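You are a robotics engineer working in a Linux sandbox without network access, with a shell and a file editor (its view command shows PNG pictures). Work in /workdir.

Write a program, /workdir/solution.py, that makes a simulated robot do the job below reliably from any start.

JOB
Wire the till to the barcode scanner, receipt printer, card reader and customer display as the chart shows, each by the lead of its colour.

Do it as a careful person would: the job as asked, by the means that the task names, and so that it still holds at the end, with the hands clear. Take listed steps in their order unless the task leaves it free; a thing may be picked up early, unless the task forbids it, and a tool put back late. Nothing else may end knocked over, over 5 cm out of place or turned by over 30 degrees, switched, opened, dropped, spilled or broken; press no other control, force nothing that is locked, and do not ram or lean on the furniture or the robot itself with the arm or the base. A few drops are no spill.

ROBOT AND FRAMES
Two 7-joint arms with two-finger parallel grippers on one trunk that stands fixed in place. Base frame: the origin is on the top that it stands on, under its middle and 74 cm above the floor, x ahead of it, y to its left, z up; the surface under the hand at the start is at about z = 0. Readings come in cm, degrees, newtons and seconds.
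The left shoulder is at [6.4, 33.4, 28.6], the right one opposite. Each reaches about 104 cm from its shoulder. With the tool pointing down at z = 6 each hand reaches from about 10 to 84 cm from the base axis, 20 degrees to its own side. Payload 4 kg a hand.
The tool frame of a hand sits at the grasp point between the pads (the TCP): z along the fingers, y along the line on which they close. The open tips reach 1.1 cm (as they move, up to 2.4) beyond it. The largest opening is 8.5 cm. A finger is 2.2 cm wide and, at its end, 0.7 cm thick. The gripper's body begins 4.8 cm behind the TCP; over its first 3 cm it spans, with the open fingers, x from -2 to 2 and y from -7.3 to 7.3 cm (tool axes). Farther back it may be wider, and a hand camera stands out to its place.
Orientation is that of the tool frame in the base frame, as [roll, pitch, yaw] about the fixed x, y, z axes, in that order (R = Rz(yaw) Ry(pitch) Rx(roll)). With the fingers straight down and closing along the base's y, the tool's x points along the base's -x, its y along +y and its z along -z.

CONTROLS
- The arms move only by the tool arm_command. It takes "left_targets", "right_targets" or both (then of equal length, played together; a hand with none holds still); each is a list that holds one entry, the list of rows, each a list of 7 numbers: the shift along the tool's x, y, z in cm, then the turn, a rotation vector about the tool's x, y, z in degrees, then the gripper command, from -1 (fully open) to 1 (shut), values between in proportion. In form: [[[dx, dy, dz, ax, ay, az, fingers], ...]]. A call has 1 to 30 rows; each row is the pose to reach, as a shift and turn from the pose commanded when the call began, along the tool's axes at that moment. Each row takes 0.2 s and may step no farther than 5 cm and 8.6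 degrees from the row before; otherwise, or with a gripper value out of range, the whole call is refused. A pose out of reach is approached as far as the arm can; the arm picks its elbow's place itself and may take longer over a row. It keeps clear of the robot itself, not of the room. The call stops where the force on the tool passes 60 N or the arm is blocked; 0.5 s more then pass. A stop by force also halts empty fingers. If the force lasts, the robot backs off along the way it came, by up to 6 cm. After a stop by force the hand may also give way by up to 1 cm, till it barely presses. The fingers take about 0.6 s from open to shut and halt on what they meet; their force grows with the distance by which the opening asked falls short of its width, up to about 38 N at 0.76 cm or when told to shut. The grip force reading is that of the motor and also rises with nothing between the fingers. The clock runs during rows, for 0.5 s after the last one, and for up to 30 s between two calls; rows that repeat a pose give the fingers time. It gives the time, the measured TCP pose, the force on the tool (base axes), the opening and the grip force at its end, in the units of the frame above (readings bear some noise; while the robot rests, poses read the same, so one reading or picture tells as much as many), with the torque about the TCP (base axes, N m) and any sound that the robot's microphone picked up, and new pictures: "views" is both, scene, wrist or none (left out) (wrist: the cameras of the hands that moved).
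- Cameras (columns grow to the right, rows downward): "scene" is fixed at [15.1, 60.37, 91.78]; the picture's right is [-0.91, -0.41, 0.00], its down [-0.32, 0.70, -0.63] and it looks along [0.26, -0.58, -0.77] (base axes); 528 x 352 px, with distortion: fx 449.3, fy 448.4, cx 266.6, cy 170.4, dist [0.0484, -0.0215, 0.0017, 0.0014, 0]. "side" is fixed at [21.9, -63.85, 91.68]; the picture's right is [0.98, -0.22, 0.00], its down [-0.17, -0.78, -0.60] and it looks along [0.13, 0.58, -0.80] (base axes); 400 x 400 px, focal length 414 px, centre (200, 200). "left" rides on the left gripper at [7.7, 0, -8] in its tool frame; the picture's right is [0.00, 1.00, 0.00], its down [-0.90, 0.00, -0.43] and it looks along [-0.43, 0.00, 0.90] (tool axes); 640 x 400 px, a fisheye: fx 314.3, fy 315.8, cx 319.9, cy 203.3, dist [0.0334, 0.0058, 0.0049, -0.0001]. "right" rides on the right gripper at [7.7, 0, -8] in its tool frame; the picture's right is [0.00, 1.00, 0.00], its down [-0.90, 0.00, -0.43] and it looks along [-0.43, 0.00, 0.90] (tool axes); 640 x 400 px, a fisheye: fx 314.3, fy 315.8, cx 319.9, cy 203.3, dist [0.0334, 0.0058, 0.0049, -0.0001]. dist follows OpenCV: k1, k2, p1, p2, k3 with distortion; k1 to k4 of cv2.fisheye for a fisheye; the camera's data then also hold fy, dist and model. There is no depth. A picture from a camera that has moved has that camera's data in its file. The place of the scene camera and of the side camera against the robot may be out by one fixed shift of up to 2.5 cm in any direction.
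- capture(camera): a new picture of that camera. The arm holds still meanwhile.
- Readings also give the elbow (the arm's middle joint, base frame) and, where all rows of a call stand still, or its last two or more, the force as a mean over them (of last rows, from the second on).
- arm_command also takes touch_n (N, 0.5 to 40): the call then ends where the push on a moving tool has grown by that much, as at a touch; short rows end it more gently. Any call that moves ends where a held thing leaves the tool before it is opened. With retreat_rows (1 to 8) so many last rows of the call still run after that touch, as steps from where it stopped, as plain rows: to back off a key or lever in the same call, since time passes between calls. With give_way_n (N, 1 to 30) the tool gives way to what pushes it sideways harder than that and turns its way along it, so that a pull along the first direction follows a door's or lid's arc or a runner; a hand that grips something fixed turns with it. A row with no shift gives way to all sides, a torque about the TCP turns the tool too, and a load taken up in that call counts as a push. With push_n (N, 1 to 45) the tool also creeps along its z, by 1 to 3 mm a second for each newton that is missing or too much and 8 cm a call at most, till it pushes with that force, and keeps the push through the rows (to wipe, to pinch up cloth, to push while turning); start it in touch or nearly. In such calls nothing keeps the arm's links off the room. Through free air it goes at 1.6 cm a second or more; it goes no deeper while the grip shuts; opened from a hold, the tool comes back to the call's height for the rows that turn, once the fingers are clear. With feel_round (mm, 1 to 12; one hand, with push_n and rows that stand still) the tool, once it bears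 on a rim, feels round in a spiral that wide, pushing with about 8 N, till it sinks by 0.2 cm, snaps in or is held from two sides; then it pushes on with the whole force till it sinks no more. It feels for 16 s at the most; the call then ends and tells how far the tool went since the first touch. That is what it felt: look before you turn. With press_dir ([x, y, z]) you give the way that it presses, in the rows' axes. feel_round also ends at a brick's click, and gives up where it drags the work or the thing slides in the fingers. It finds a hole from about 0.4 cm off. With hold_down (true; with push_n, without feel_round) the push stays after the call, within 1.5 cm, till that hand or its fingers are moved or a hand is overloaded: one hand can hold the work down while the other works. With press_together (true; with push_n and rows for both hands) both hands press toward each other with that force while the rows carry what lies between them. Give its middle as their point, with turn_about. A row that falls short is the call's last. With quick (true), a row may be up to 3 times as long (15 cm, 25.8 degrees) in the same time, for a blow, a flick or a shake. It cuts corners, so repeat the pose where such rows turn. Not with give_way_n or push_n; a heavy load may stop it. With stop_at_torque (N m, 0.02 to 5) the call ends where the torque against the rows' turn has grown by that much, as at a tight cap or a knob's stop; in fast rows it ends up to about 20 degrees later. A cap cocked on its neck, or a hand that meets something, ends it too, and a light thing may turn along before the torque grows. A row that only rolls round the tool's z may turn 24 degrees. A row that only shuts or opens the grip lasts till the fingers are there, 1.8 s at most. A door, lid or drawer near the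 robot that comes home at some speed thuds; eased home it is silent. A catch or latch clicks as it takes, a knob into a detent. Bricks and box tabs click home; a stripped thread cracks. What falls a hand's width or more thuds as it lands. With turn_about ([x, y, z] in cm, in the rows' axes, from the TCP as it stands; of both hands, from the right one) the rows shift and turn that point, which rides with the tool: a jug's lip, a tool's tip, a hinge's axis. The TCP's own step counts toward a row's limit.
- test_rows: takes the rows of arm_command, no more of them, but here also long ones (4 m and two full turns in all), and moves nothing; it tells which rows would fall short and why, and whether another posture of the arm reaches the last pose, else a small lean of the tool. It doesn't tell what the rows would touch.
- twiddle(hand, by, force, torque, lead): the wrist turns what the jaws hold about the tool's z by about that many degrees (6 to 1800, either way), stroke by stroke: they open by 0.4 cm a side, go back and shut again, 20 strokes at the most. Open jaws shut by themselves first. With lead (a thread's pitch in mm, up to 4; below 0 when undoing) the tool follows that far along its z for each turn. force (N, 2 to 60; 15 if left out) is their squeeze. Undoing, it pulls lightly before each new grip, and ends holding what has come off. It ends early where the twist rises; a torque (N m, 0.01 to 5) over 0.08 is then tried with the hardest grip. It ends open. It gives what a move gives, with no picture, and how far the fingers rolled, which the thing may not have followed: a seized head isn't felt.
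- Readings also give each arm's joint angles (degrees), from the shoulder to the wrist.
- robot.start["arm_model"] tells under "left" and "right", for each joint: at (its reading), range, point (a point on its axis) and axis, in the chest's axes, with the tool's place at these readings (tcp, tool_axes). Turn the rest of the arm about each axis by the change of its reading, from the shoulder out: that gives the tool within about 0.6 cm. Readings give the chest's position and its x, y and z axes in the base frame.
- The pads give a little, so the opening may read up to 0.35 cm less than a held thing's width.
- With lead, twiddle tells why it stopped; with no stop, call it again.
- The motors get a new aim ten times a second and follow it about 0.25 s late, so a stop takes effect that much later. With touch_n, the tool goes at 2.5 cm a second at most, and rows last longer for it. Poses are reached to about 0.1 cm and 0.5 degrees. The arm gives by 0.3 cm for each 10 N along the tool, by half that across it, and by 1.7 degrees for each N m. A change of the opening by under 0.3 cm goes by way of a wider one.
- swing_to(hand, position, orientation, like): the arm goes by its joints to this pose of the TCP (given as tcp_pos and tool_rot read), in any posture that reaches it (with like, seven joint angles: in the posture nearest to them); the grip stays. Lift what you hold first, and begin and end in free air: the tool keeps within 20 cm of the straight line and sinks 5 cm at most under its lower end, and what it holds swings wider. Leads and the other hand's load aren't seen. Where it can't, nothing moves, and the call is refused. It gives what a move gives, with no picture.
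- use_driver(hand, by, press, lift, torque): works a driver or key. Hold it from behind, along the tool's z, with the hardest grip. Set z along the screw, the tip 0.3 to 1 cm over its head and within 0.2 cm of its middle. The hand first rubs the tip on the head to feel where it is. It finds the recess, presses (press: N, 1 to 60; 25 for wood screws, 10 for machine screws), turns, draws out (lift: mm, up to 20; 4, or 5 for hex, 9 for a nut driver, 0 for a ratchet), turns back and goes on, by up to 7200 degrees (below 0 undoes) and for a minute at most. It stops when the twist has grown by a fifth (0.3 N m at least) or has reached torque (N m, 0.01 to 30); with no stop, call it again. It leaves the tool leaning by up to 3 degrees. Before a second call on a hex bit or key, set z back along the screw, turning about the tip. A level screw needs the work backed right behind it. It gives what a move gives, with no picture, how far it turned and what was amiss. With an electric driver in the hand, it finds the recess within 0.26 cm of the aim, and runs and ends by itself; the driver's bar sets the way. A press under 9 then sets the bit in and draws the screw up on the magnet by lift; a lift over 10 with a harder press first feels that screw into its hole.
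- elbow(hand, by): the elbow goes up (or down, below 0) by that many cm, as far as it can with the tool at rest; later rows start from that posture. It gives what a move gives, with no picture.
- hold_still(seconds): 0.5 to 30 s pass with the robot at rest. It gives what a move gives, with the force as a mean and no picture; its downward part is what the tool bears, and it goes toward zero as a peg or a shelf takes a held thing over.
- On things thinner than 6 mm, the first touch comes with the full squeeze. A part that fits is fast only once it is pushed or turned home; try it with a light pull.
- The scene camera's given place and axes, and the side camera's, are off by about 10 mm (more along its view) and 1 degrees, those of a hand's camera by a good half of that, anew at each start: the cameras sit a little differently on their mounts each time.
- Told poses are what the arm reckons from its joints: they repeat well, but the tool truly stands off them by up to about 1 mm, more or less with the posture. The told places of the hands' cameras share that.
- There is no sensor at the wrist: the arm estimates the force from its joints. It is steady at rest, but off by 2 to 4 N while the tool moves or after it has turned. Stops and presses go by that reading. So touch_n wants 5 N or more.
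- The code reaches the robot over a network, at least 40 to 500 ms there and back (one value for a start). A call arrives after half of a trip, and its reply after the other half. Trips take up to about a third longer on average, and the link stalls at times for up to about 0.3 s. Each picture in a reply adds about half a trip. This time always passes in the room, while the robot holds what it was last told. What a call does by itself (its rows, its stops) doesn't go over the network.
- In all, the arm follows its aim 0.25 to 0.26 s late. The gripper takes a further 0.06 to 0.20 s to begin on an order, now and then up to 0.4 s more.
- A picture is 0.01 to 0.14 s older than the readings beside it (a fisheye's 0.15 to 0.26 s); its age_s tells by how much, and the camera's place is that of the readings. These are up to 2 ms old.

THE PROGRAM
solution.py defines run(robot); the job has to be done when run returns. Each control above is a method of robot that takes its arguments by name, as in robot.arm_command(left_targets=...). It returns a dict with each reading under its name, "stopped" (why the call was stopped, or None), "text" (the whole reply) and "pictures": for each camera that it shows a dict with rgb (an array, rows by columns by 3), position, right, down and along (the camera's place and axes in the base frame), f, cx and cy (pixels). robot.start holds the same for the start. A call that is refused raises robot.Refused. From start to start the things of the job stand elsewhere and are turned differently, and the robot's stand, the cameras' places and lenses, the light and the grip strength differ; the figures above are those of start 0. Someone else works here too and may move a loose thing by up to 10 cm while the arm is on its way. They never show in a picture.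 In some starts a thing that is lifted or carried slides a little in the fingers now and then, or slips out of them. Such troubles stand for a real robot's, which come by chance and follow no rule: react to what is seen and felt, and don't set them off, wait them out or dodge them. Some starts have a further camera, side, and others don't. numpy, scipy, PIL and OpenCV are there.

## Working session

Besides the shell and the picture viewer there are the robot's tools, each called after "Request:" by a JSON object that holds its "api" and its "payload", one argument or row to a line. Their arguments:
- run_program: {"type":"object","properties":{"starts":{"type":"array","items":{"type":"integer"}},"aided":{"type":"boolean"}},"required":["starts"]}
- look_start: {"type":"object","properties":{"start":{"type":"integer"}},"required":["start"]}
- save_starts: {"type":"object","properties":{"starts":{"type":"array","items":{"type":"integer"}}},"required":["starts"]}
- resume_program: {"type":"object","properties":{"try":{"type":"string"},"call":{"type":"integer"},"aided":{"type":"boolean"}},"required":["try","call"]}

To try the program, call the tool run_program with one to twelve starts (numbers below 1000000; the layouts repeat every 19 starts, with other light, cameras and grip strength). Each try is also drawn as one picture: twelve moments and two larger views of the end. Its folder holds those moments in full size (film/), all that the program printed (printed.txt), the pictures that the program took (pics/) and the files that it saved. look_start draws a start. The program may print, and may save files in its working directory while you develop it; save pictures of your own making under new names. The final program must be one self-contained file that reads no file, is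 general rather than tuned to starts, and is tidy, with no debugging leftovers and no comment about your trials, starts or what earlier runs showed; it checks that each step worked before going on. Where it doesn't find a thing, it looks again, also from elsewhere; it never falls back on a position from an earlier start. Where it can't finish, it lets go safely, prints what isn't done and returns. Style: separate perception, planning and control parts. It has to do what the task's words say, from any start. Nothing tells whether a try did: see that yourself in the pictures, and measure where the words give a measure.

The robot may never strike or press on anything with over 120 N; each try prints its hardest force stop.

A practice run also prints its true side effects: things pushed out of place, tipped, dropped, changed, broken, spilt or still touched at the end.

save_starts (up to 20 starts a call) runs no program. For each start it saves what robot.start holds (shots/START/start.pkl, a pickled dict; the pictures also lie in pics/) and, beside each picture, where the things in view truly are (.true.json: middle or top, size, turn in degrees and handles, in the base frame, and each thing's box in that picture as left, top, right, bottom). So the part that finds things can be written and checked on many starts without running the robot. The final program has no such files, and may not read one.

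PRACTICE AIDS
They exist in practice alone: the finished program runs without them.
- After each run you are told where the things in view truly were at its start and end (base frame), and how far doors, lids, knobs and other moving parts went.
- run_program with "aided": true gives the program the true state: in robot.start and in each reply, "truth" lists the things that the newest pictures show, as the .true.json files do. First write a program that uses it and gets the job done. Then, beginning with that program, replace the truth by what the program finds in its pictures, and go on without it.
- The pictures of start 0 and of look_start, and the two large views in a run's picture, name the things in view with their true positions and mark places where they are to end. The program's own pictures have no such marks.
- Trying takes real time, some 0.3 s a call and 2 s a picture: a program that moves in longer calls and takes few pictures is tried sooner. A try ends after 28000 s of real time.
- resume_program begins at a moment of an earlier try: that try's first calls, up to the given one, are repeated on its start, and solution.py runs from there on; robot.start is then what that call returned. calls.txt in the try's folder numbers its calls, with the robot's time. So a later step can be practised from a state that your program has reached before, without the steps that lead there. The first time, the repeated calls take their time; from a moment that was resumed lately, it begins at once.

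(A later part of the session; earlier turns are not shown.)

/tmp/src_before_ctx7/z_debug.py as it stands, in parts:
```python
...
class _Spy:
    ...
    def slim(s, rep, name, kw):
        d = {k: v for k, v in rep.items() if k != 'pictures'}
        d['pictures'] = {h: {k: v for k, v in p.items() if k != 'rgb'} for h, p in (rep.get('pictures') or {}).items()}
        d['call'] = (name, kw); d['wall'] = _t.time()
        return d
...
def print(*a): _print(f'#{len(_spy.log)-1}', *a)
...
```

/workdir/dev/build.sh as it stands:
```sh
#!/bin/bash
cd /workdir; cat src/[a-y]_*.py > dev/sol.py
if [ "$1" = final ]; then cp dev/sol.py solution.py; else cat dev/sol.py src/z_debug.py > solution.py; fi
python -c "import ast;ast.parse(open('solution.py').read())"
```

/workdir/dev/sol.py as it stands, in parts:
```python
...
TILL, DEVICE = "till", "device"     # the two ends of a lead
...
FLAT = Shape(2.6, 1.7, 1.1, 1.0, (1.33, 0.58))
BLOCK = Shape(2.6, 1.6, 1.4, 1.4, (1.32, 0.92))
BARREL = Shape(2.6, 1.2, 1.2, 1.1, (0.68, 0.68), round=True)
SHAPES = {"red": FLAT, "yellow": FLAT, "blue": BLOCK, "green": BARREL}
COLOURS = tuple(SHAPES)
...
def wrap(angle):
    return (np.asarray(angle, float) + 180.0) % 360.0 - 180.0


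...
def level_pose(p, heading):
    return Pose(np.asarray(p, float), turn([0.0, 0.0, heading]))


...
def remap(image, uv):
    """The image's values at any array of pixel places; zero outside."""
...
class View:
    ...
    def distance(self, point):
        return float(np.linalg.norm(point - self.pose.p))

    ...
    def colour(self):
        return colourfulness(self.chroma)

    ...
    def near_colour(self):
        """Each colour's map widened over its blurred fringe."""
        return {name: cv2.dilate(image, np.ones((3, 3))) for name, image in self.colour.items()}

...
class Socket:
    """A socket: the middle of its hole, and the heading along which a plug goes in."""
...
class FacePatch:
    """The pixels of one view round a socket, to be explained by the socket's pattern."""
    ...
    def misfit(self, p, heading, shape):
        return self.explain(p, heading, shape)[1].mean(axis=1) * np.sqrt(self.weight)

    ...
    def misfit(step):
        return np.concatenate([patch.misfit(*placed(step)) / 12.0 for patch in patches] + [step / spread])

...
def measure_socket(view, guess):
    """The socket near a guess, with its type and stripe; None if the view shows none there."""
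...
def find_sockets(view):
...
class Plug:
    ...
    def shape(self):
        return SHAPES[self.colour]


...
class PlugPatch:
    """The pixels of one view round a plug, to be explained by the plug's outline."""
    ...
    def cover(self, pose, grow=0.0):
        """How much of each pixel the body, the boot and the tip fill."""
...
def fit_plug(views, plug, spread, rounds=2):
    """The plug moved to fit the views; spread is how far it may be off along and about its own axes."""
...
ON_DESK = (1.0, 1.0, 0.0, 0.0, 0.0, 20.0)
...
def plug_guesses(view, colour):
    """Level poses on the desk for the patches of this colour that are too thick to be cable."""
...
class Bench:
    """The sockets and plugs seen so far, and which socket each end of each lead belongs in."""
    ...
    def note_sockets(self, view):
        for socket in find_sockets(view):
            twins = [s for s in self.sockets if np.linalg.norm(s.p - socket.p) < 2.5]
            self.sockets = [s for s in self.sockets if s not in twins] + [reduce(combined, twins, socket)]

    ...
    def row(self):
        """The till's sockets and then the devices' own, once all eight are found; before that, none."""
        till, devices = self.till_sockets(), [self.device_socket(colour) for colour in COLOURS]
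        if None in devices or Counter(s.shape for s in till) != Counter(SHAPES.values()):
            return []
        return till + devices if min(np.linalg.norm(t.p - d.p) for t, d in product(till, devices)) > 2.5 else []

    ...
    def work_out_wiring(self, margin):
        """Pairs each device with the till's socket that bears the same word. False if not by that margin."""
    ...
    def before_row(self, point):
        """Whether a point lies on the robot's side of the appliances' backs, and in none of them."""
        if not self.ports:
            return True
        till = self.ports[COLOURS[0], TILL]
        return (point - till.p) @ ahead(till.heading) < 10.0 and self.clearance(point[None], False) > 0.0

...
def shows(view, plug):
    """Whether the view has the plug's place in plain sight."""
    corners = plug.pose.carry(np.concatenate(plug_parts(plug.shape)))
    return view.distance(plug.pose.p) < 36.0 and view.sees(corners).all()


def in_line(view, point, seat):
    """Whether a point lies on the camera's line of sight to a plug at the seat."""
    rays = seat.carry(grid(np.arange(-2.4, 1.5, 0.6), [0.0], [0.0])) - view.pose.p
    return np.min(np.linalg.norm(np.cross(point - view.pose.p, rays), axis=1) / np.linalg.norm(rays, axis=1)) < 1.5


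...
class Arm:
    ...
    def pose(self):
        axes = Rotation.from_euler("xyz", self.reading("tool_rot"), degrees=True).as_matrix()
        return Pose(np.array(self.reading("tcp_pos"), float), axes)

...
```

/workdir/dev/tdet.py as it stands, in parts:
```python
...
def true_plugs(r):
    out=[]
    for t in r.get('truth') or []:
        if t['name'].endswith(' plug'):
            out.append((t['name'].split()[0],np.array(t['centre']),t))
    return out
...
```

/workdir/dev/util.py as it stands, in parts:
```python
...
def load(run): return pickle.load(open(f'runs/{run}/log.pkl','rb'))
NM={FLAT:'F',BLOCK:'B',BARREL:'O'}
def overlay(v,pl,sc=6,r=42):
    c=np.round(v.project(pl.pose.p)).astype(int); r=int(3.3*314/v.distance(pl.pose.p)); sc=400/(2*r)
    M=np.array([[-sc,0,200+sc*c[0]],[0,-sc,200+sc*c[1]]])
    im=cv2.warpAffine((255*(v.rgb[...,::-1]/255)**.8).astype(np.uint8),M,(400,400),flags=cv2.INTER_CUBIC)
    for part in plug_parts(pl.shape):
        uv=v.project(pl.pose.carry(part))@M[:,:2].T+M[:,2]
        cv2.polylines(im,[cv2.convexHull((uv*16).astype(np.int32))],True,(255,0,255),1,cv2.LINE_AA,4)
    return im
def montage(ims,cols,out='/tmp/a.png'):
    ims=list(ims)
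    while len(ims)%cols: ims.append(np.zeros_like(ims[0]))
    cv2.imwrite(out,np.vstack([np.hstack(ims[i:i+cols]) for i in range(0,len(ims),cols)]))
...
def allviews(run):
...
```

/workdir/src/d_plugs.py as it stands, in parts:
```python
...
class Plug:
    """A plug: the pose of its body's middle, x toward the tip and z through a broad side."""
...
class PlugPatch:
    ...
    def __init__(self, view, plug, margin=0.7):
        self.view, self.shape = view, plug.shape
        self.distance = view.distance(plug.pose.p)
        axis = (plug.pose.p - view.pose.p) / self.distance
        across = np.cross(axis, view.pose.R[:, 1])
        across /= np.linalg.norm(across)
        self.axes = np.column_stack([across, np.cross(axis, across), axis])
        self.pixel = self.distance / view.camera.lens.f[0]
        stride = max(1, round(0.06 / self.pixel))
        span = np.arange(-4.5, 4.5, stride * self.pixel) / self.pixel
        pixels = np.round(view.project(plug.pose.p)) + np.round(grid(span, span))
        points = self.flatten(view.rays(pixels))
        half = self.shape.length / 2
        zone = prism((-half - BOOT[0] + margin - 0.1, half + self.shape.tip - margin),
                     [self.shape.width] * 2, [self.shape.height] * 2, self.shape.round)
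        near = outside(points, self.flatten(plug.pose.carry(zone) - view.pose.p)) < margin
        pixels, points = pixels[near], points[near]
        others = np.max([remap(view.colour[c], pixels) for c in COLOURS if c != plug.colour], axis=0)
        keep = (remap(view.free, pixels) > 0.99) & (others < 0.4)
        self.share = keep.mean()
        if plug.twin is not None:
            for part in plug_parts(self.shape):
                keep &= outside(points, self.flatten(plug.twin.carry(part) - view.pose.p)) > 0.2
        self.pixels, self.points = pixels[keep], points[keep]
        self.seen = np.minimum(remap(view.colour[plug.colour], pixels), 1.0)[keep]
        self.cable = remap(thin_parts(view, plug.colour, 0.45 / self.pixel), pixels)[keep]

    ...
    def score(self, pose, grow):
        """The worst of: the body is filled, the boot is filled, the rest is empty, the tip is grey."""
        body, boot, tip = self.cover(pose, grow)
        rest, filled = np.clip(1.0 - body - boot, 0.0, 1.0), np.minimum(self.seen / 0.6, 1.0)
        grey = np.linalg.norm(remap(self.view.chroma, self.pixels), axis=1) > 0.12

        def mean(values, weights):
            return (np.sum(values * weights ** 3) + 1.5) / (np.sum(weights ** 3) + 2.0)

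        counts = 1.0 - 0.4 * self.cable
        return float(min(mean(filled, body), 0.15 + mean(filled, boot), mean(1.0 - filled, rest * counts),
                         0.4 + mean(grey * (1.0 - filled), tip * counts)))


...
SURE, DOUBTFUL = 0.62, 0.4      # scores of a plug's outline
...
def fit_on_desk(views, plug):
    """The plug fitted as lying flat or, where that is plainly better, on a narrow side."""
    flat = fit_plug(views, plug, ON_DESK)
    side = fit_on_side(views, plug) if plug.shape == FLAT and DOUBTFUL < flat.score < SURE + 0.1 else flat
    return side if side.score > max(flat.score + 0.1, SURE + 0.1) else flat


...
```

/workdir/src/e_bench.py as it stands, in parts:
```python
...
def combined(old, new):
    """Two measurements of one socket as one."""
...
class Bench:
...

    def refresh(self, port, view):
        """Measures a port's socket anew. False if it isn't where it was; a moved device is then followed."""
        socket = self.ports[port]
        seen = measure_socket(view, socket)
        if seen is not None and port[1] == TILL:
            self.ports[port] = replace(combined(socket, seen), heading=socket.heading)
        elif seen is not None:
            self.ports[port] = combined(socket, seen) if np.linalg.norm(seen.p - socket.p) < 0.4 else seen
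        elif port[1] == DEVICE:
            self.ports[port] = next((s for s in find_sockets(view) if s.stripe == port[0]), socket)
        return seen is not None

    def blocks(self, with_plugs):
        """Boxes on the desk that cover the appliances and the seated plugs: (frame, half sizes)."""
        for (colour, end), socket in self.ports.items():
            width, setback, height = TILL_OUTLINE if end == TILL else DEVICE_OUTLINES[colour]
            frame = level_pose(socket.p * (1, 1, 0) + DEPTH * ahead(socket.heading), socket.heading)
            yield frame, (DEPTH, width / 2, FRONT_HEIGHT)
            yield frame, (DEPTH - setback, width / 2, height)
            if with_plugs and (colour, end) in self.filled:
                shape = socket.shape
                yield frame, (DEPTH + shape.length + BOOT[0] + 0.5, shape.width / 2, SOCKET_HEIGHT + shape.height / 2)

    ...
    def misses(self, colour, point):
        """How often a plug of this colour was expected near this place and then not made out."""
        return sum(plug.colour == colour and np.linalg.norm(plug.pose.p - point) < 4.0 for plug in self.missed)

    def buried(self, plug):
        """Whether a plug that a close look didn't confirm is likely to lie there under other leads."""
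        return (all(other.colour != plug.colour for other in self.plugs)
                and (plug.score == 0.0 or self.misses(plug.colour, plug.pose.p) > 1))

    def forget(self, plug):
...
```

View /tmp/a.png

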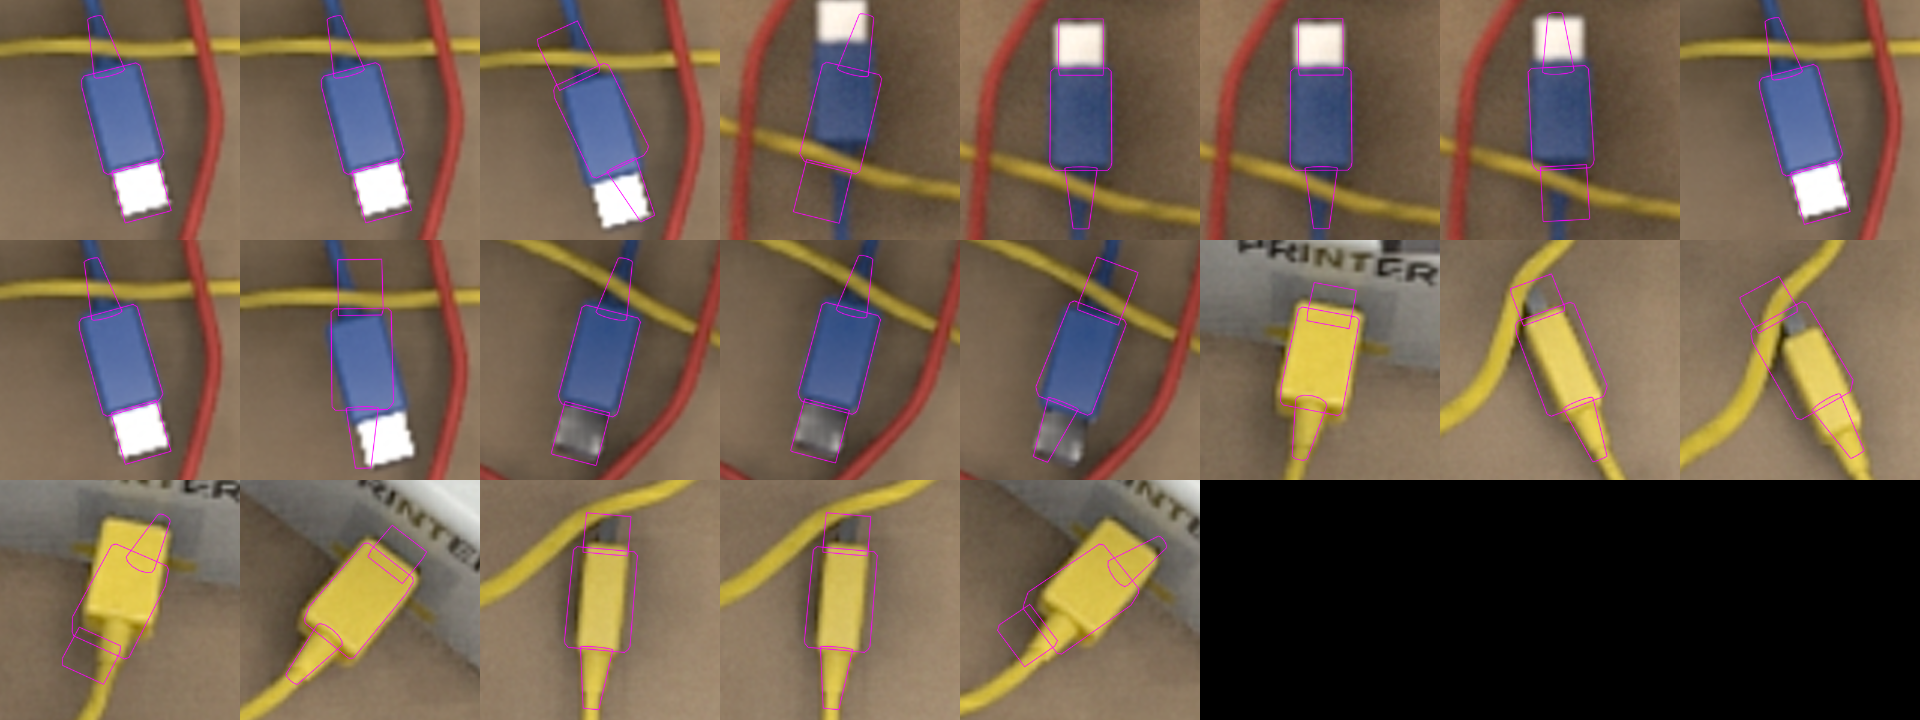

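```bash
cd /workdir; cat > dev/q6.py <<'EOF'
from util import *
import sol
from tdet import true_plugs
def parts(v,pl,mode):
    old=v.colour
    p=PlugPatch(v,pl)
    if mode:
        others=np.max([remap(cv2.dilate(v.colour[c],np.ones((mode,mode))),p.pixels) for c in COLOURS if c!=pl.colour],axis=0)
        k=others<0.3
        p.pixels,p.points,p.seen,p.cable=p.pixels[k],p.points[k],p.seen[k],p.cable[k]
    if len(p.pixels)<20: return np.zeros(4)
    body, boot, tip = p.cover(pl.pose, 0)
    rest, filled = np.clip(1.0 - body - boot, 0.0, 1.0), np.minimum(p.seen / 0.6, 1.0)
    grey = np.linalg.norm(remap(p.view.chroma, p.pixels), axis=1) > 0.12
    mean=lambda values, weights:(np.sum(values * weights ** 3) + 1.5) / (np.sum(weights ** 3) + 2.0)
    counts = 1.0 - 0.4 * p.cable
    return np.array([mean(filled, body), 0.15 + mean(filled, boot), mean(1.0 - filled, rest * counts),0.4 + mean(grey * (1.0 - filled), tip * counts)])
out=[]
for run in sys.argv[2:]:
    L,V=allviews(run)
    for i,v in list(V.items()):
        if i==0 or v.pose.p[2]<14: del V[i]; continue
        T=true_plugs(v.reply)
        for c in COLOURS:
            for g in plug_guesses(v,c):
                f=fit_plug([v],g,ON_DESK)
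                if f.score<0.3: continue
                kind='false'; key=None
                for n,(cc,p,t) in enumerate(T):
                    if cc!=c: continue
                    h=t['yaw']+90
                    if p[2]>1.5:
                        if in_line(v,f.pose.p,level_pose(p,h)) and kind=='false': kind='high'
                    elif np.linalg.norm(f.pose.p[:2]-p[:2])<1.5:
                        key=(run,i,n); kind='good' if np.linalg.norm(f.pose.p[:2]-p[:2])<0.7 and abs(wrap(f.pose.heading-h))<20 else 'bad'
                        if abs(p[2]-SHAPES[c].height/2)>0.12: kind+='_odd'
                        break
                out.append((run,i,c,kind,key,f.score,shows(v,f),[parts(v,f,m) for m in (0,3,5)],f.pose))
        del V[i]
pickle.dump(out,open(sys.argv[1],'wb'))
EOF
(python dev/q6.py /tmp/q6a.pkl 12s31 12s33 12s34 12s35 12s36 12s38 > /tmp/q6a.log 2>&1 &  python dev/q6.py /tmp/q6b.pkl 12s39 12s40 12s42 12s44 12s32 9s22 9s24 > /tmp/q6b.log 2>&1; wait); tail -3 /tmp/q6?.log; ls -la /tmp/q6*
```

```text
Still running in the background as job /tmp/bash_jobs.1000/030897b18b70 (pid 6010).
```

```bash
cd /workdir; cat > dev/moved.py <<'EOF'
import pickle,glob,numpy as np,sys
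for f in sorted(sum([glob.glob(f'runs/{a}*/slim.pkl') for a in sys.argv[1:]],[])):
    L=pickle.load(open(f,'rb')); first={}; last={}
    for r in L:
        for t in r.get('truth') or []:
            if 'plug' in t['name'] or 'lead' in t['name']: continue
            first.setdefault(t['name'],t); last[t['name']]=t
    print(f[5:16],'; '.join(f"{n.split()[-1]} {np.linalg.norm(np.subtract(last[n]['centre'],first[n]['centre'])):.1f}/{last[n].get('yaw',0)-first[n].get('yaw',0):.0f}" for n in first if np.linalg.norm(np.subtract(last[n]['centre'],first[n]['centre']))>0.15))
EOF
python dev/moved.py 009 012; sed -n 1,210p src/c_sockets.py | grep -n "def measure_socket" ; sed -n '/^def measure_socket/,/^def label_of/p' src/c_sockets.py
```

```text
009_start19 display 1.4/0; reader 1.1/0; scanner 1.7/0
009_start20 scanner 1.0/0
009_start21 till 0.2/1; scanner 2.3/0
009_start22 reader 1.8/1; display 1.7/0
009_start23 reader 3.7/0
009_start24 scanner 1.2/0; reader 2.6/1; display 1.5/-1
009_start25 
009_start26 reader 2.8/0; display 1.4/0
009_start27 display 1.4/0
009_start28 
009_start29 scanner 1.4/1; display 1.9/0
009_start30 
012_start31 reader 1.9/0; scanner 2.3/-1
012_start32 printer 0.6/3; scanner 1.3/0; display 2.9/-1
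012_start33 reader 1.4/0; scanner 1.8/0
012_start34 display 2.4/0
012_start35 reader 3.5/0; scanner 1.7/0; display 2.0/0; printer 0.4/0
012_start36 reader 2.0/0; scanner 2.6/0
012_start37 
012_start38 reader 2.5/2; display 1.7/0; scanner 1.5/0
012_start39 scanner 1.8/0
012_start40 till 0.4/0; scanner 1.7/0
012_start42 reader 3.8/-1
012_start44 reader 2.0/1; till 0.4/2; display 2.3/2
113:def measure_socket(view, guess):
def measure_socket(view, guess):
    """The socket near a guess, with its type and stripe; None if the view shows none there."""
    socket = guess
    for attempt in range(2):
        patch = FacePatch(view, socket, (-2.1, 2.1), (-2.4, 1.42), view.free)
        if patch.share < 0.7 or len(patch.rays) < 120:
            return None
        shape = min((FLAT, BLOCK, BARREL), key=lambda s: np.abs(patch.misfit(socket.p, socket.heading, s)).sum())
        socket = replace(socket, p=np.r_[socket.p[:2], SOCKET_HEIGHT], shape=shape)
        socket = fit_face([patch], socket, np.array([2.0, 2.0, 0.03, 30.0]))
        ratio, clarity = patch.contrast(socket.p, socket.heading, shape)
        if ratio > 0.72 or clarity < (4.5, 6.5)[attempt] or np.linalg.norm(socket.p - guess.p) > 1.2:
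            return None
    body, plate, _, stripe = np.maximum(patch.explain(socket.p, socket.heading, shape)[0], 0.0)
    logs = np.log((stripe + 8.0) / (body + 8.0))
    error = 0.3 * np.hypot(*patch.soft) / patch.share ** 2 * (1.0 + 10.0 / clarity)
    socket = replace(socket, error=error, tint=logs[[0, 2]] - logs[1], views=[view])
    return socket if socket.stripe or body.mean() < 0.75 * plate.mean() else None


def socket_guesses(view, count=24):
    """Dark spots on grey that look most like a socket when taken to be at the sockets' height."""
    pitch = 0.12
    plane = view.plane(SOCKET_HEIGHT, 45.0, pitch)
    uv = view.project(plane)
    light = remap(view.light, uv)
    spot = blur(light, 0.6 / pitch) - blur(light, 0.2 / pitch)
    peaks = (spot == ndimage.maximum_filter(spot, 11)) & (spot > 0.05) & (remap(view.free, uv) > 0.99)
    spots = plane[peaks]
    grey = np.linalg.norm(view.sample(blur(view.chroma, 3.0), spots) + view.camera.desk, axis=1) < 0.3
    spots = spots[grey & (np.linalg.norm(spots - view.pose.p, axis=1) < 55.0)]
    if not len(spots):
        return []
    u, v = grid(np.arange(-2.0, 2.01, 0.25), np.arange(-2.25, 1.41, 0.2)).T
    bearing = np.degrees(np.arctan2(*(spots - view.pose.p)[:, 1::-1].T))
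    best = [(-1.0, None)] * len(spots)
    for skew in np.arange(-63.0, 64.0, 9.0):
        headings = np.radians(bearing + skew)
        right = np.column_stack([np.sin(headings), -np.cos(headings), np.zeros(len(spots))])
        rgb = view.sample(view.rgb, spots[:, None] + u[:, None] * right[:, None] + v[:, None] * UP)
        for shape in (FLAT, BLOCK, BARREL):
            plate, hole, stripe = face_pattern(shape, u, v, (0.13, 0.2))
            basis = np.column_stack([1.0 - plate - stripe, plate - hole, hole, stripe, u, v])
            colours = np.linalg.pinv(basis) @ rgb
            rest = (rgb - basis @ colours).mean(axis=2).std(axis=1)
            score = (colours[:, 1] - colours[:, 2]).mean(axis=1) / (rest + 2.0)
            best = [(s, Socket(p, b + skew, shape)) if s > old[0] else old
                    for s, p, b, old in zip(score, spots, bearing, best)]
    return [guess for score, guess in sorted(best, key=lambda b: -b[0])[:count] if score > 2.5]


def find_sockets(view):
    found = []
    for guess in socket_guesses(view):
        if all(np.linalg.norm(guess.p - s.p) > 3.5 for s in found):
            socket = measure_socket(view, guess)
            if socket is not None and socket.error < 0.3:
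                found.append(socket)
    return found


def measure_between_fingers(view, socket, held):
    """The socket's place from what shows of it above a held plug; None if its hole isn't there."""
    usable = view.free * (view.any_colour < 0.5)
    for part in plug_parts(held.shape):
        outline = cv2.convexHull(np.round(view.project(held.pose.carry(part * 1.04))).astype(np.int32))
        cv2.fillConvexPoly(usable, outline, 0.0)
    usable = cv2.erode(usable, np.ones((3, 3)))
    patch = FacePatch(view, socket, (-1.3, 1.3), (-0.9, 1.15), usable)
    if len(patch.rays) < 150:
        return None
    starts = (replace(socket, p=socket.p + x * ahead(socket.heading) + y * leftward(socket.heading))
              for x, y in grid(*[np.arange(-0.45, 0.46, 0.15)] * 2))
    start = min(starts, key=lambda s: np.sum(patch.misfit(s.p, s.heading, s.shape) ** 2))
    fitted = fit_face([patch], start, np.array([0.5, 0.5, 0.001, 0.01]))
    ratio, clarity = patch.contrast(fitted.p, fitted.heading, fitted.shape)
    return fitted if ratio < 0.75 and clarity > 4.0 else None


def label_of(socket):
```

```bash
cd /workdir; grep -n -B3 -A8 "sight False" runs/012_start44/printed.txt | cut -c1-150 | head -30; grep -c "sight False" runs/012*/printed.txt runs/009*/printed.txt | grep -v ":0"; sed -n 1,112p src/c_sockets.py
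```

```text
66-#207   check ('red', 'device') -0.12
67-#207 ('green', 'till') [40.5 22.6  0.6] -137 0.93 ('right', 5.0)
68-#219   grip [-0.7  0.   0. ] 2.8 0.0 width 1.2
69:#223   sight False [37.67  7.59  2.8 ] -43.6 [37.67  7.59  2.8 ] -43.6
70:#225   sight False [37.67  7.59  2.8 ] -43.6 [37.67  7.59  2.8 ] -43.6
71:#227   sight False [37.67  7.59  2.8 ] -43.6 [37.67  7.59  2.8 ] -43.6
72-#230   slip [0.05 1.49] 1.16
73-#230   line up [ 0.31 -0.06 -0.    0.    0.   -0.  ]
74-      #233 arm_command snap None
75-#233   push {'push_n': 20.0} [ 0.45 -0.18 -0.05 -0.3   1.    0.52] [-11.6, 8.5, -1.3] snap
76-#237   check ('green', 'till') -0.65
77-#237 ('green', 'device') [36.6 25.8  0.6] -116 0.86 ('right', 5.1)
78-#239   shift 0.38 [39.7 30.6  2.4] [43.6 29.8  2.4] left 0.81
79-#249   grip [ -5.4   0.3 -12. ] 1.6 0.31 width 0.32
runs/012_start38/printed.txt:3
runs/012_start44/printed.txt:3
runs/009_start24/printed.txt:1

# ======================================================================================
# Perception: sockets and their labels
# ======================================================================================

TINTS = {"red": (0.98, -0.2), "yellow": (0.16, -0.99), "blue": (-0.43, 0.9), "green": (-0.78, -0.62)}


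@dataclass(eq=False)
class Socket:
    """A socket: the middle of its hole, and the heading along which a plug goes in."""
    p: np.ndarray
    heading: float
    shape: Shape
    error: float = np.inf       # how unsure the place is
    tint: np.ndarray = None     # the chroma of the band under the socket against the body's
    views: list = field(default_factory=list, repr=False)

    @property
    def stripe(self):
        """The colour under a device's socket; the till's have none."""
        strength, colour = max((self.tint @ TINTS[c], c) for c in COLOURS if SHAPES[c] == self.shape)
        return colour if strength > 0.22 else None

    def face(self, u, v):
        """Points of the front, u to the right of the hole and v above it."""
        return self.p - np.asarray(u)[..., None] * leftward(self.heading) + np.asarray(v)[..., None] * UP


def face_hits(view, rays, p, heading):
    """Where rays meet the upright plane through p: to the right of p and above it."""
    normal = ahead(heading)
    hits = view.pose.p - p + rays * ((p - view.pose.p) @ normal / np.maximum(rays @ normal, 1e-3))[:, None]
    return -hits @ leftward(heading), hits[:, 2]


def face_pattern(shape, u, v, soft):
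    """How much of each point is plate, hole and stripe, with the edges softened as in a picture."""
    def box(width, height, middle=0.0):
        return ((ndtr((u + width / 2) / soft[0]) - ndtr((u - width / 2) / soft[0]))
                * (ndtr((v - middle + height / 2) / soft[1]) - ndtr((v - middle - height / 2) / soft[1])))

    if shape.round:
        r = np.hypot(u, v) + 1e-6
        hole = ndtr((shape.hole[0] / 2 - r) / (np.hypot(soft[0] * u, soft[1] * v) / r + 1e-6))
    else:
        hole = box(*shape.hole)
    return box(*PLATE), hole, box(*STRIPE)


class FacePatch:
    """The pixels of one view round a socket, to be explained by the socket's pattern."""

    def __init__(self, view, socket, us, vs, usable):
        uv = view.project(socket.face(*grid(np.linspace(*us, 5), np.linspace(*vs, 5)).T))
        size = np.array(view.rgb.shape[1::-1])
        low, high = np.clip(uv.min(0), 0, size).astype(int), np.clip(uv.max(0) + 1, 0, size).astype(int)
        pixels = grid(np.arange(low[0], high[0]), np.arange(low[1], high[1]))
        rays = view.rays(pixels)
        u, v = face_hits(view, rays, socket.p, socket.heading)
        inside = (u > us[0]) & (u < us[1]) & (v > vs[0]) & (v < vs[1])
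        keep = inside & (usable[pixels[:, 1], pixels[:, 0]] > 0.99)
        self.view, self.rays, self.u, self.v = view, rays[keep], u[keep], v[keep]
        self.rgb = view.rgb[pixels[keep, 1], pixels[keep, 0]].astype(float)
        self.share = keep.sum() / max(inside.sum(), 1)
        per_cm = view.project(socket.face([0.1, 0.0], [0.0, 0.1])) - view.project(socket.p)
        self.soft = 0.1 / np.linalg.norm(per_cm, axis=1)
        self.weight = np.ones(len(self.rays))

    def explain(self, p, heading, shape):
        """The best colours of body, plate, hole and stripe, and what they leave unexplained."""
        plate, hole, stripe = face_pattern(shape, *face_hits(self.view, self.rays, p, heading), self.soft)
        body, plate = 1.0 - plate - stripe, plate - hole
        basis = np.column_stack([body, plate, hole, stripe, body * self.u, body * self.v,
                                 plate * self.u, plate * self.v, plate * self.u ** 2 / 3])
        weighted = basis * self.weight[:, None]
        colours = np.linalg.solve(weighted.T @ basis + 1e-3 * np.eye(basis.shape[1]), weighted.T @ self.rgb)
        return colours[:4], self.rgb - basis @ colours

    def misfit(self, p, heading, shape):
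        return self.explain(p, heading, shape)[1].mean(axis=1) * np.sqrt(self.weight)

    def reweigh(self, p, heading, shape):
        size = np.linalg.norm(self.explain(p, heading, shape)[1], axis=1)
        self.weight = 1.0 / (1.0 + (size / (3.5 * np.median(size) + 1.0)) ** 2)

    def contrast(self, p, heading, shape):
        """How much darker than the plate the hole is: as a ratio, and against the unexplained rest."""
        colours, rest = self.explain(p, heading, shape)
        plate, hole = colours[1].mean(), colours[2].mean()
        near = (np.abs(self.u) < 1.9) & (np.abs(self.v) < 1.4)
        noise = np.sqrt(np.average(rest.mean(axis=1) ** 2, weights=self.weight * near + 1e-9))
        return hole / max(plate, 1.0), (plate - hole) / max(noise, 1.0)


def fit_face(patches, socket, spread, rounds=2):
    """The socket moved to fit the patches; spread says how far it may be off (x, y, z, heading)."""
    def placed(step):
        return socket.p + step[:3], socket.heading + step[3], socket.shape

    def misfit(step):
        return np.concatenate([patch.misfit(*placed(step)) / 12.0 for patch in patches] + [step / spread])

    step = np.zeros(4)
    for _ in range(rounds):
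        for patch in patches:
            patch.reweigh(*placed(step))
        step = least_squares(misfit, step, x_scale=[0.1, 0.1, 0.1, 3.0], method="lm", max_nfev=40,
                             ftol=1e-3, xtol=1e-3).x
    return replace(socket, p=placed(step)[0], heading=float(placed(step)[1]))
```

```bash
cd /workdir; grep -n -B2 -A6 "sight False" runs/012_start38/printed.txt | cut -c1-150 | head -14; cat dev/pics.py; ls runs/012_start44/pics | wc -l; python dev/pics.py 12s44 2 1.0 223 225 230 237; ls -la /tmp/q6*
```

```text
22-#47 ('green', 'till') [39.3 -4.   0.6] 37 0.84 ('left', 3.0)
23-#57   grip [-1.3  0.  -0. ] 2.3 0.0 width 1.22
24:#61   sight False [ 42.64 -18.68   2.76] -0.1 [ 42.64 -18.68   2.76] -0.1
25:#63   sight False [ 42.64 -18.68   2.76] -0.1 [ 42.64 -18.68   2.76] -0.1
26:#65   sight False [ 42.64 -18.68   2.76] -0.1 [ 42.64 -18.68   2.76] -0.1
27-#68   slip [0.12 1.88] 1.22
28-#68   line up [ 0.33 -0.05 -0.    0.    0.    0.  ]
29-      #71 arm_command snap None
30-#71   push {'push_n': 20.0} [-0.   -0.02 -0.05  0.6   1.4  -0.  ] [-20.1, 7.1, 7.7] snap
31-#75   check ('green', 'till') -0.34
32-#75 ('yellow', 'device') [ 32.  -15.9   0.6] 120 0.93 ('left', 4.4)
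from util import *
# pics.py run cols scale calls...
L=slim(sys.argv[1]); cols=int(sys.argv[2]); sc=float(sys.argv[3]); ims=[]
ids=[int(a) for a in sys.argv[4:] if '-' not in a]+[i for a in sys.argv[4:] if '-' in a for i in range(int(a.split('-')[0]),min(len(L),int(a.split('-')[1])+1))]
for i in sorted(ids):
    for h,p in L[i]['pictures'].items():
        if not os.path.exists(p['file']): continue
        im=cv2.imread(p['file'])
        if h in HANDS: im=im[::-1,::-1]
        im=cv2.resize((255*(im/255)**.8).astype(np.uint8),(int(640*sc),int(400*sc)),interpolation=cv2.INTER_CUBIC if sc>1 else cv2.INTER_AREA)
        cv2.putText(im,f'#{i} {h}',(5,18),0,0.6,(0,255,255),2); ims.append(im)
montage(ims,cols)
120
-rw-r--r-- 1 agent agent       0 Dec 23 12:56 /tmp/q6a.log
-rw-r--r-- 1 agent agent 2405938 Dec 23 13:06 /tmp/q6a.pkl
-rw-r--r-- 1 agent agent       0 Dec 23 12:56 /tmp/q6b.log
```

View /tmp/a.png

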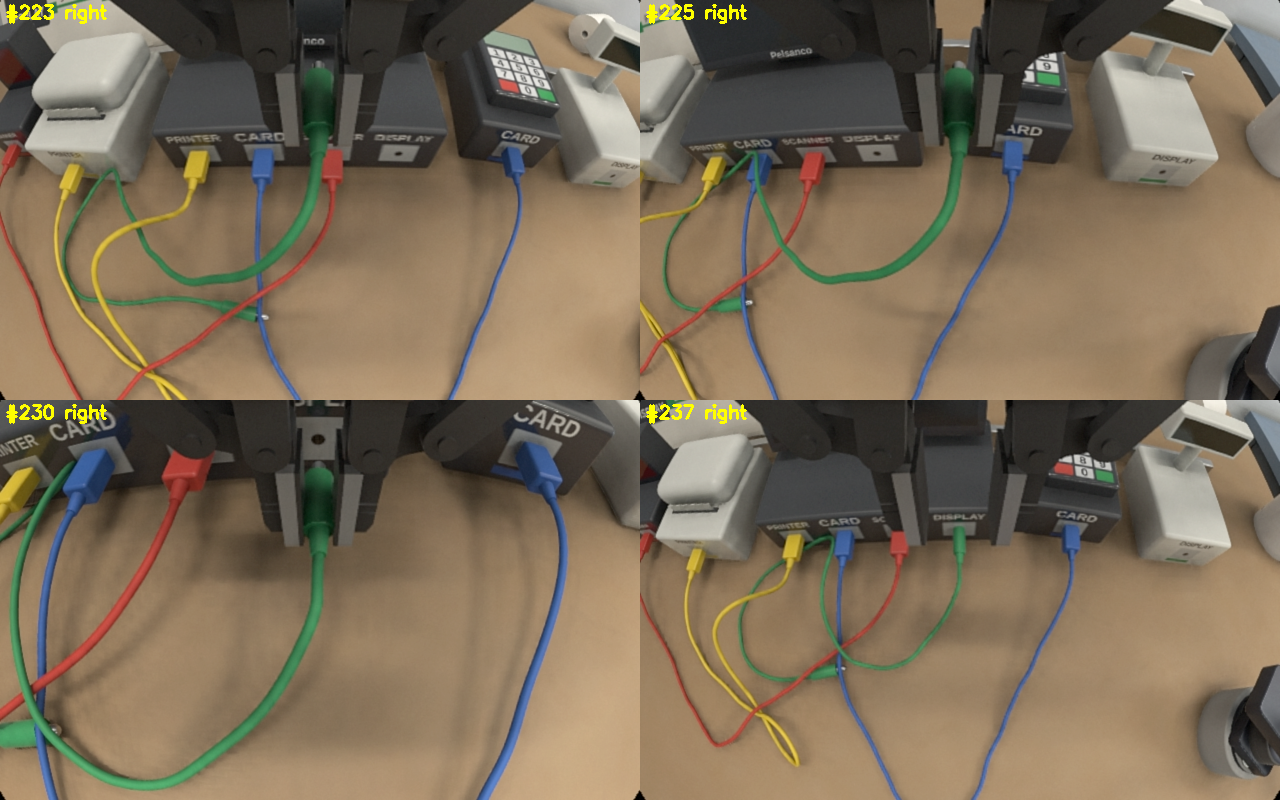

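```bash
cd /workdir; cat > dev/q7.py <<'EOF'
from util import *
np.set_printoptions(suppress=True,precision=2)
for run,ids,p,h in (('12s44',(223,225,227),(37.67,7.59,2.8),-43.6),('12s38',(61,63,65),(42.64,-18.68,2.76),-0.1)):
    L,V=allviews(run)
    for i in ids:
        v=V[i]; g=Socket(np.array(p),h,BARREL)
        patch = FacePatch(v, g, (-2.1, 2.1), (-2.4, 1.42), v.free)
        m=measure_socket(v,g)
        print(run,i,round(patch.share,2),[round(np.abs(patch.misfit(g.p, g.heading, s)).sum()) for s in (FLAT,BLOCK,BARREL)],m and (m.p,m.shape.round),[(s.p,round(s.heading,1),NM[s.shape],round(s.error,2)) for s in find_sockets(v) if np.linalg.norm(s.p-g.p)<3])
    del L,V
EOF
python dev/q7.py; ls /tmp/q6*
```

```text
12s44 223 1.0 [17058, 16819, 17439] None [(array([37.88,  7.34,  2.81]), -43.9, 'O', np.float64(0.07))]
12s44 225 1.0 [16645, 16518, 16691] None [(array([37.86,  7.41,  2.82]), -42.8, 'O', np.float64(0.08))]
12s44 227 0.55 [5776, 5747, 5705] None []
12s38 61 1.0 [12800, 12680, 12823] None [(array([ 42.89, -18.82,   2.8 ]), -0.1, 'O', np.float64(0.08))]
12s38 63 1.0 [15725, 15528, 15903] None [(array([ 42.9 , -18.79,   2.8 ]), -0.4, 'O', np.float64(0.09))]
12s38 65 0.33 [2693, 2673, 2748] None []
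/tmp/q6a.log
/tmp/q6a.pkl
/tmp/q6b.log
```

```bash
cd /workdir; python - <<'EOF'
def sub(path, old, new):
    s = open(path).read(); assert s.count(old) == 1, (path, old, s.count(old)); open(path, 'w').write(s.replace(old, new))
sub('src/c_sockets.py','''        shape = min((FLAT, BLOCK, BARREL), key=lambda s: np.abs(patch.misfit(socket.p, socket.heading, s)).sum())
''','''        shape = guess.shape if guess.views else min(
            (FLAT, BLOCK, BARREL), key=lambda s: np.abs(patch.misfit(socket.p, socket.heading, s)).sum())
''')
e='src/e_bench.py'
s=open(e).read(); a=s.index('    def refresh('); b=s.index('    def blocks(')
s=s[:a]+'''    def refresh(self, port, view):
        """Measures a port's socket anew. False if it isn't seen about where it was; a moved device is followed."""
        old = self.ports[port]

        def matches(socket):
            return (socket.shape == old.shape and np.linalg.norm(socket.p - old.p) < 2.5
                    or (socket.stripe, DEVICE) == port)

        seen = measure_socket(view, old) or next(filter(matches, find_sockets(view)), None)
        if seen is None:
            return False
        moved = np.linalg.norm(seen.p - old.p)
        self.ports[port] = combined(old, seen) if moved < 0.4 else seen
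        if port[1] == TILL and moved < 0.8:
            self.ports[port] = replace(self.ports[port], heading=old.heading)
        return moved < 2.5

'''+s[b:]
open(e,'w').write(s)
sub(e,'''        return (all(other.colour != plug.colour for other in self.plugs)
                and (plug.score == 0.0 or self.misses(plug.colour, plug.pose.p) > 1))
''','''        misses, alone = self.misses(plug.colour, plug.pose.p), all(other.colour != plug.colour for other in self.plugs)
        return misses > 2 or alone and (plug.score == 0.0 or misses > 1)
''')
EOF
ls /tmp/q6*
```

```text
/tmp/q6a.log
/tmp/q6a.pkl
/tmp/q6b.log
```

```bash
cd /workdir; dev/build.sh; cat > dev/q8.py <<'EOF'
from util import *
from collections import defaultdict
D=pickle.load(open('/tmp/q6a.pkl','rb'))+pickle.load(open('/tmp/q6b.pkl','rb'))
print(Counter(d[3] for d in D))
def ev(name,f,sure=0.62):
    G=defaultdict(lambda:[0,0]); false=[]
    for run,i,c,kind,key,sc,sh,P,pose in D:
        s=f(P)
        if kind=='good' and sh: G[key][0]=max(G[key][0],s)
        if kind=='bad' and sh: G[key][1]=max(G[key][1],s)
        if kind=='false': false.append(s)
    g=np.array(list(G.values())); false=np.array(false)
    print(f'{name:28s} n={len(g)} good<sure {np.sum(g[:,0]<sure):3d} good<.75 {np.sum(g[:,0]<.75):3d} wrong wins(sure) {np.sum((g[:,1]>g[:,0])&(g[:,1]>sure)):3d} wrong wins(>.4) {np.sum((g[:,1]>g[:,0])&(g[:,1]>.4)):3d} false>sure {np.sum(false>sure):3d} >.72 {np.sum(false>.72)} median {np.median(g[:,0]):.2f}')
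for m in range(3):
    ev(f'min {m}',lambda P:P[m].min())
    ev(f'L2 {m}',lambda P:1-np.linalg.norm(np.maximum(1-P[m],0)))
    ev(f'L3 {m}',lambda P:1-np.linalg.norm(np.maximum(1-P[m],0),3))
    for k in (0.3,0.6):
        ev(f'tip{k} min {m}',lambda P:(P[m]+np.array([0,k*max(P[m][3]-1,0),0,0])).min())
        ev(f'tip{k} L3 {m}',lambda P:1-np.linalg.norm(np.maximum(1-P[m]-np.array([0,k*max(P[m][3]-1,0),0,0]),0),3))
EOF
python dev/q8.py
```

```text
Counter({'high': 6381, 'false': 4485, 'good': 2251, 'bad': 1817, 'bad_odd': 186, 'good_odd': 45})
min 0                        n=1407 good<sure 107 good<.75 137 wrong wins(sure)  30 wrong wins(>.4)  52 false>sure 522 >.72 277 median 0.94
L2 0                         n=1407 good<sure 108 good<.75 137 wrong wins(sure)   8 wrong wins(>.4)  34 false>sure 327 >.72 178 median 0.94
L3 0                         n=1407 good<sure 107 good<.75 137 wrong wins(sure)  18 wrong wins(>.4)  44 false>sure 394 >.72 231 median 0.94
tip0.3 min 0                 n=1407 good<sure  93 good<.75 119 wrong wins(sure)  28 wrong wins(>.4)  50 false>sure 604 >.72 315 median 0.94
tip0.3 L3 0                  n=1407 good<sure  93 good<.75 119 wrong wins(sure)  15 wrong wins(>.4)  37 false>sure 456 >.72 258 median 0.94
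tip0.6 min 0                 n=1407 good<sure  90 good<.75 109 wrong wins(sure)  17 wrong wins(>.4)  39 false>sure 735 >.72 373 median 0.94
tip0.6 L3 0                  n=1407 good<sure  90 good<.75 110 wrong wins(sure)  12 wrong wins(>.4)  33 false>sure 548 >.72 306 median 0.94
min 1                        n=1407 good<sure  90 good<.75 106 wrong wins(sure)  12 wrong wins(>.4)  37 false>sure 517 >.72 274 median 0.94
L2 1                         n=1407 good<sure  92 good<.75 107 wrong wins(sure)   7 wrong wins(>.4)  23 false>sure 323 >.72 180 median 0.94
L3 1                         n=1407 good<sure  90 good<.75 106 wrong wins(sure)   7 wrong wins(>.4)  30 false>sure 390 >.72 227 median 0.94
tip0.3 min 1                 n=1407 good<sure  90 good<.75  99 wrong wins(sure)  12 wrong wins(>.4)  37 false>sure 599 >.72 312 median 0.94
tip0.3 L3 1                  n=1407 good<sure  90 good<.75 100 wrong wins(sure)   8 wrong wins(>.4)  30 false>sure 453 >.72 255 median 0.94
tip0.6 min 1                 n=1407 good<sure  90 good<.75  99 wrong wins(sure)  12 wrong wins(>.4)  37 false>sure 729 >.72 370 median 0.94
tip0.6 L3 1                  n=1407 good<sure  90 good<.75  99 wrong wins(sure)   8 wrong wins(>.4)  30 false>sure 545 >.72 303 median 0.94
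min 2                        n=1407 good<sure  90 good<.75  98 wrong wins(sure)  12 wrong wins(>.4)  37 false>sure 522 >.72 280 median 0.94
L2 2                         n=1407 good<sure  90 good<.75 101 wrong wins(sure)   7 wrong wins(>.4)  23 false>sure 335 >.72 183 median 0.94
L3 2                         n=1407 good<sure  90 good<.75 100 wrong wins(sure)   7 wrong wins(>.4)  29 false>sure 409 >.72 229 median 0.94
tip0.3 min 2                 n=1407 good<sure  90 good<.75  97 wrong wins(sure)  12 wrong wins(>.4)  37 false>sure 605 >.72 318 median 0.94
tip0.3 L3 2                  n=1407 good<sure  90 good<.75  99 wrong wins(sure)   8 wrong wins(>.4)  29 false>sure 471 >.72 257 median 0.94
tip0.6 min 2                 n=1407 good<sure  90 good<.75  97 wrong wins(sure)  12 wrong wins(>.4)  37 false>sure 735 >.72 375 median 0.94
tip0.6 L3 2                  n=1407 good<sure  90 good<.75  99 wrong wins(sure)   8 wrong wins(>.4)  29 false>sure 563 >.72 305 median 0.94
```

```bash
cd /workdir; python - <<'EOF'
def sub(path, old, new):
    s = open(path).read(); assert s.count(old) == 1, (path, old, s.count(old)); open(path, 'w').write(s.replace(old, new))
d='src/d_plugs.py'
sub(d,'''        others = np.max([remap(view.colour[c], pixels) for c in COLOURS if c != plug.colour], axis=0)
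        keep = (remap(view.free, pixels) > 0.99) & (others < 0.4)''','''        others = np.max([remap(view.near_colour[c], pixels) for c in COLOURS if c != plug.colour], axis=0)
        keep = (remap(view.free, pixels) > 0.99) & (others < 0.33)''')
sub(d,'''        """The worst of: the body is filled, the boot is filled, the rest is empty, the tip is grey."""''',
'''        """1 where the body is filled, the boot is filled, the rest is empty and the tip is grey."""''')
sub(d,'''        return float(min(mean(filled, body), 0.15 + mean(filled, boot), mean(1.0 - filled, rest * counts),
                         0.4 + mean(grey * (1.0 - filled), tip * counts)))''','''        marks = np.array([mean(filled, body), 0.15 + mean(filled, boot), mean(1.0 - filled, rest * counts),
                          0.4 + mean(grey * (1.0 - filled), tip * counts)])
        return float(1.0 - np.linalg.norm(np.maximum(1.0 - marks, 0.0)))''')
sub(d,'''if plug.shape == FLAT and DOUBTFUL < flat.score < SURE + 0.1 else flat''','''if plug.shape == FLAT and 0.3 < flat.score < SURE + 0.1 else flat''')
EOF
dev/build.sh; cat > dev/q9.py <<'EOF'
from util import *
D=pickle.load(open('/tmp/q6a.pkl','rb'))+pickle.load(open('/tmp/q6b.pkl','rb'))
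f=lambda P:1-np.linalg.norm(np.maximum(1-P[1],0))
ims=[]
for run in sorted({d[0] for d in D}):
    L,V=allviews(run); b=Bench()
    for i,v in V.items():
        if i>0 and not b.ports: b.note_sockets(v); b.row() and b.work_out_wiring(0.4)
    last=[]
    for r,i,c,kind,key,sc,sh,P,pose in D:
        if r==run and kind=='false' and f(P)>0.62 and b.before_row(pose.p) and all(np.linalg.norm(pose.p-q)>2 for q in last):
            last.append(pose.p)
            im=cv2.resize(overlay(V[i],Plug(c,pose)),(190,190)); cv2.putText(im,f'{run}#{i} {f(P):.2f}',(3,12),0,.45,(0,255,255),1); cv2.putText(im,f'{pose.p[:2].round()} {V[i].distance(pose.p):.0f}',(3,185),0,.45,(0,255,255),1); ims.append(im)
    del L,V
print(len(ims)); montage(ims[:60],10)
EOF
python dev/q9.py | tail -1
```

```text
51
```

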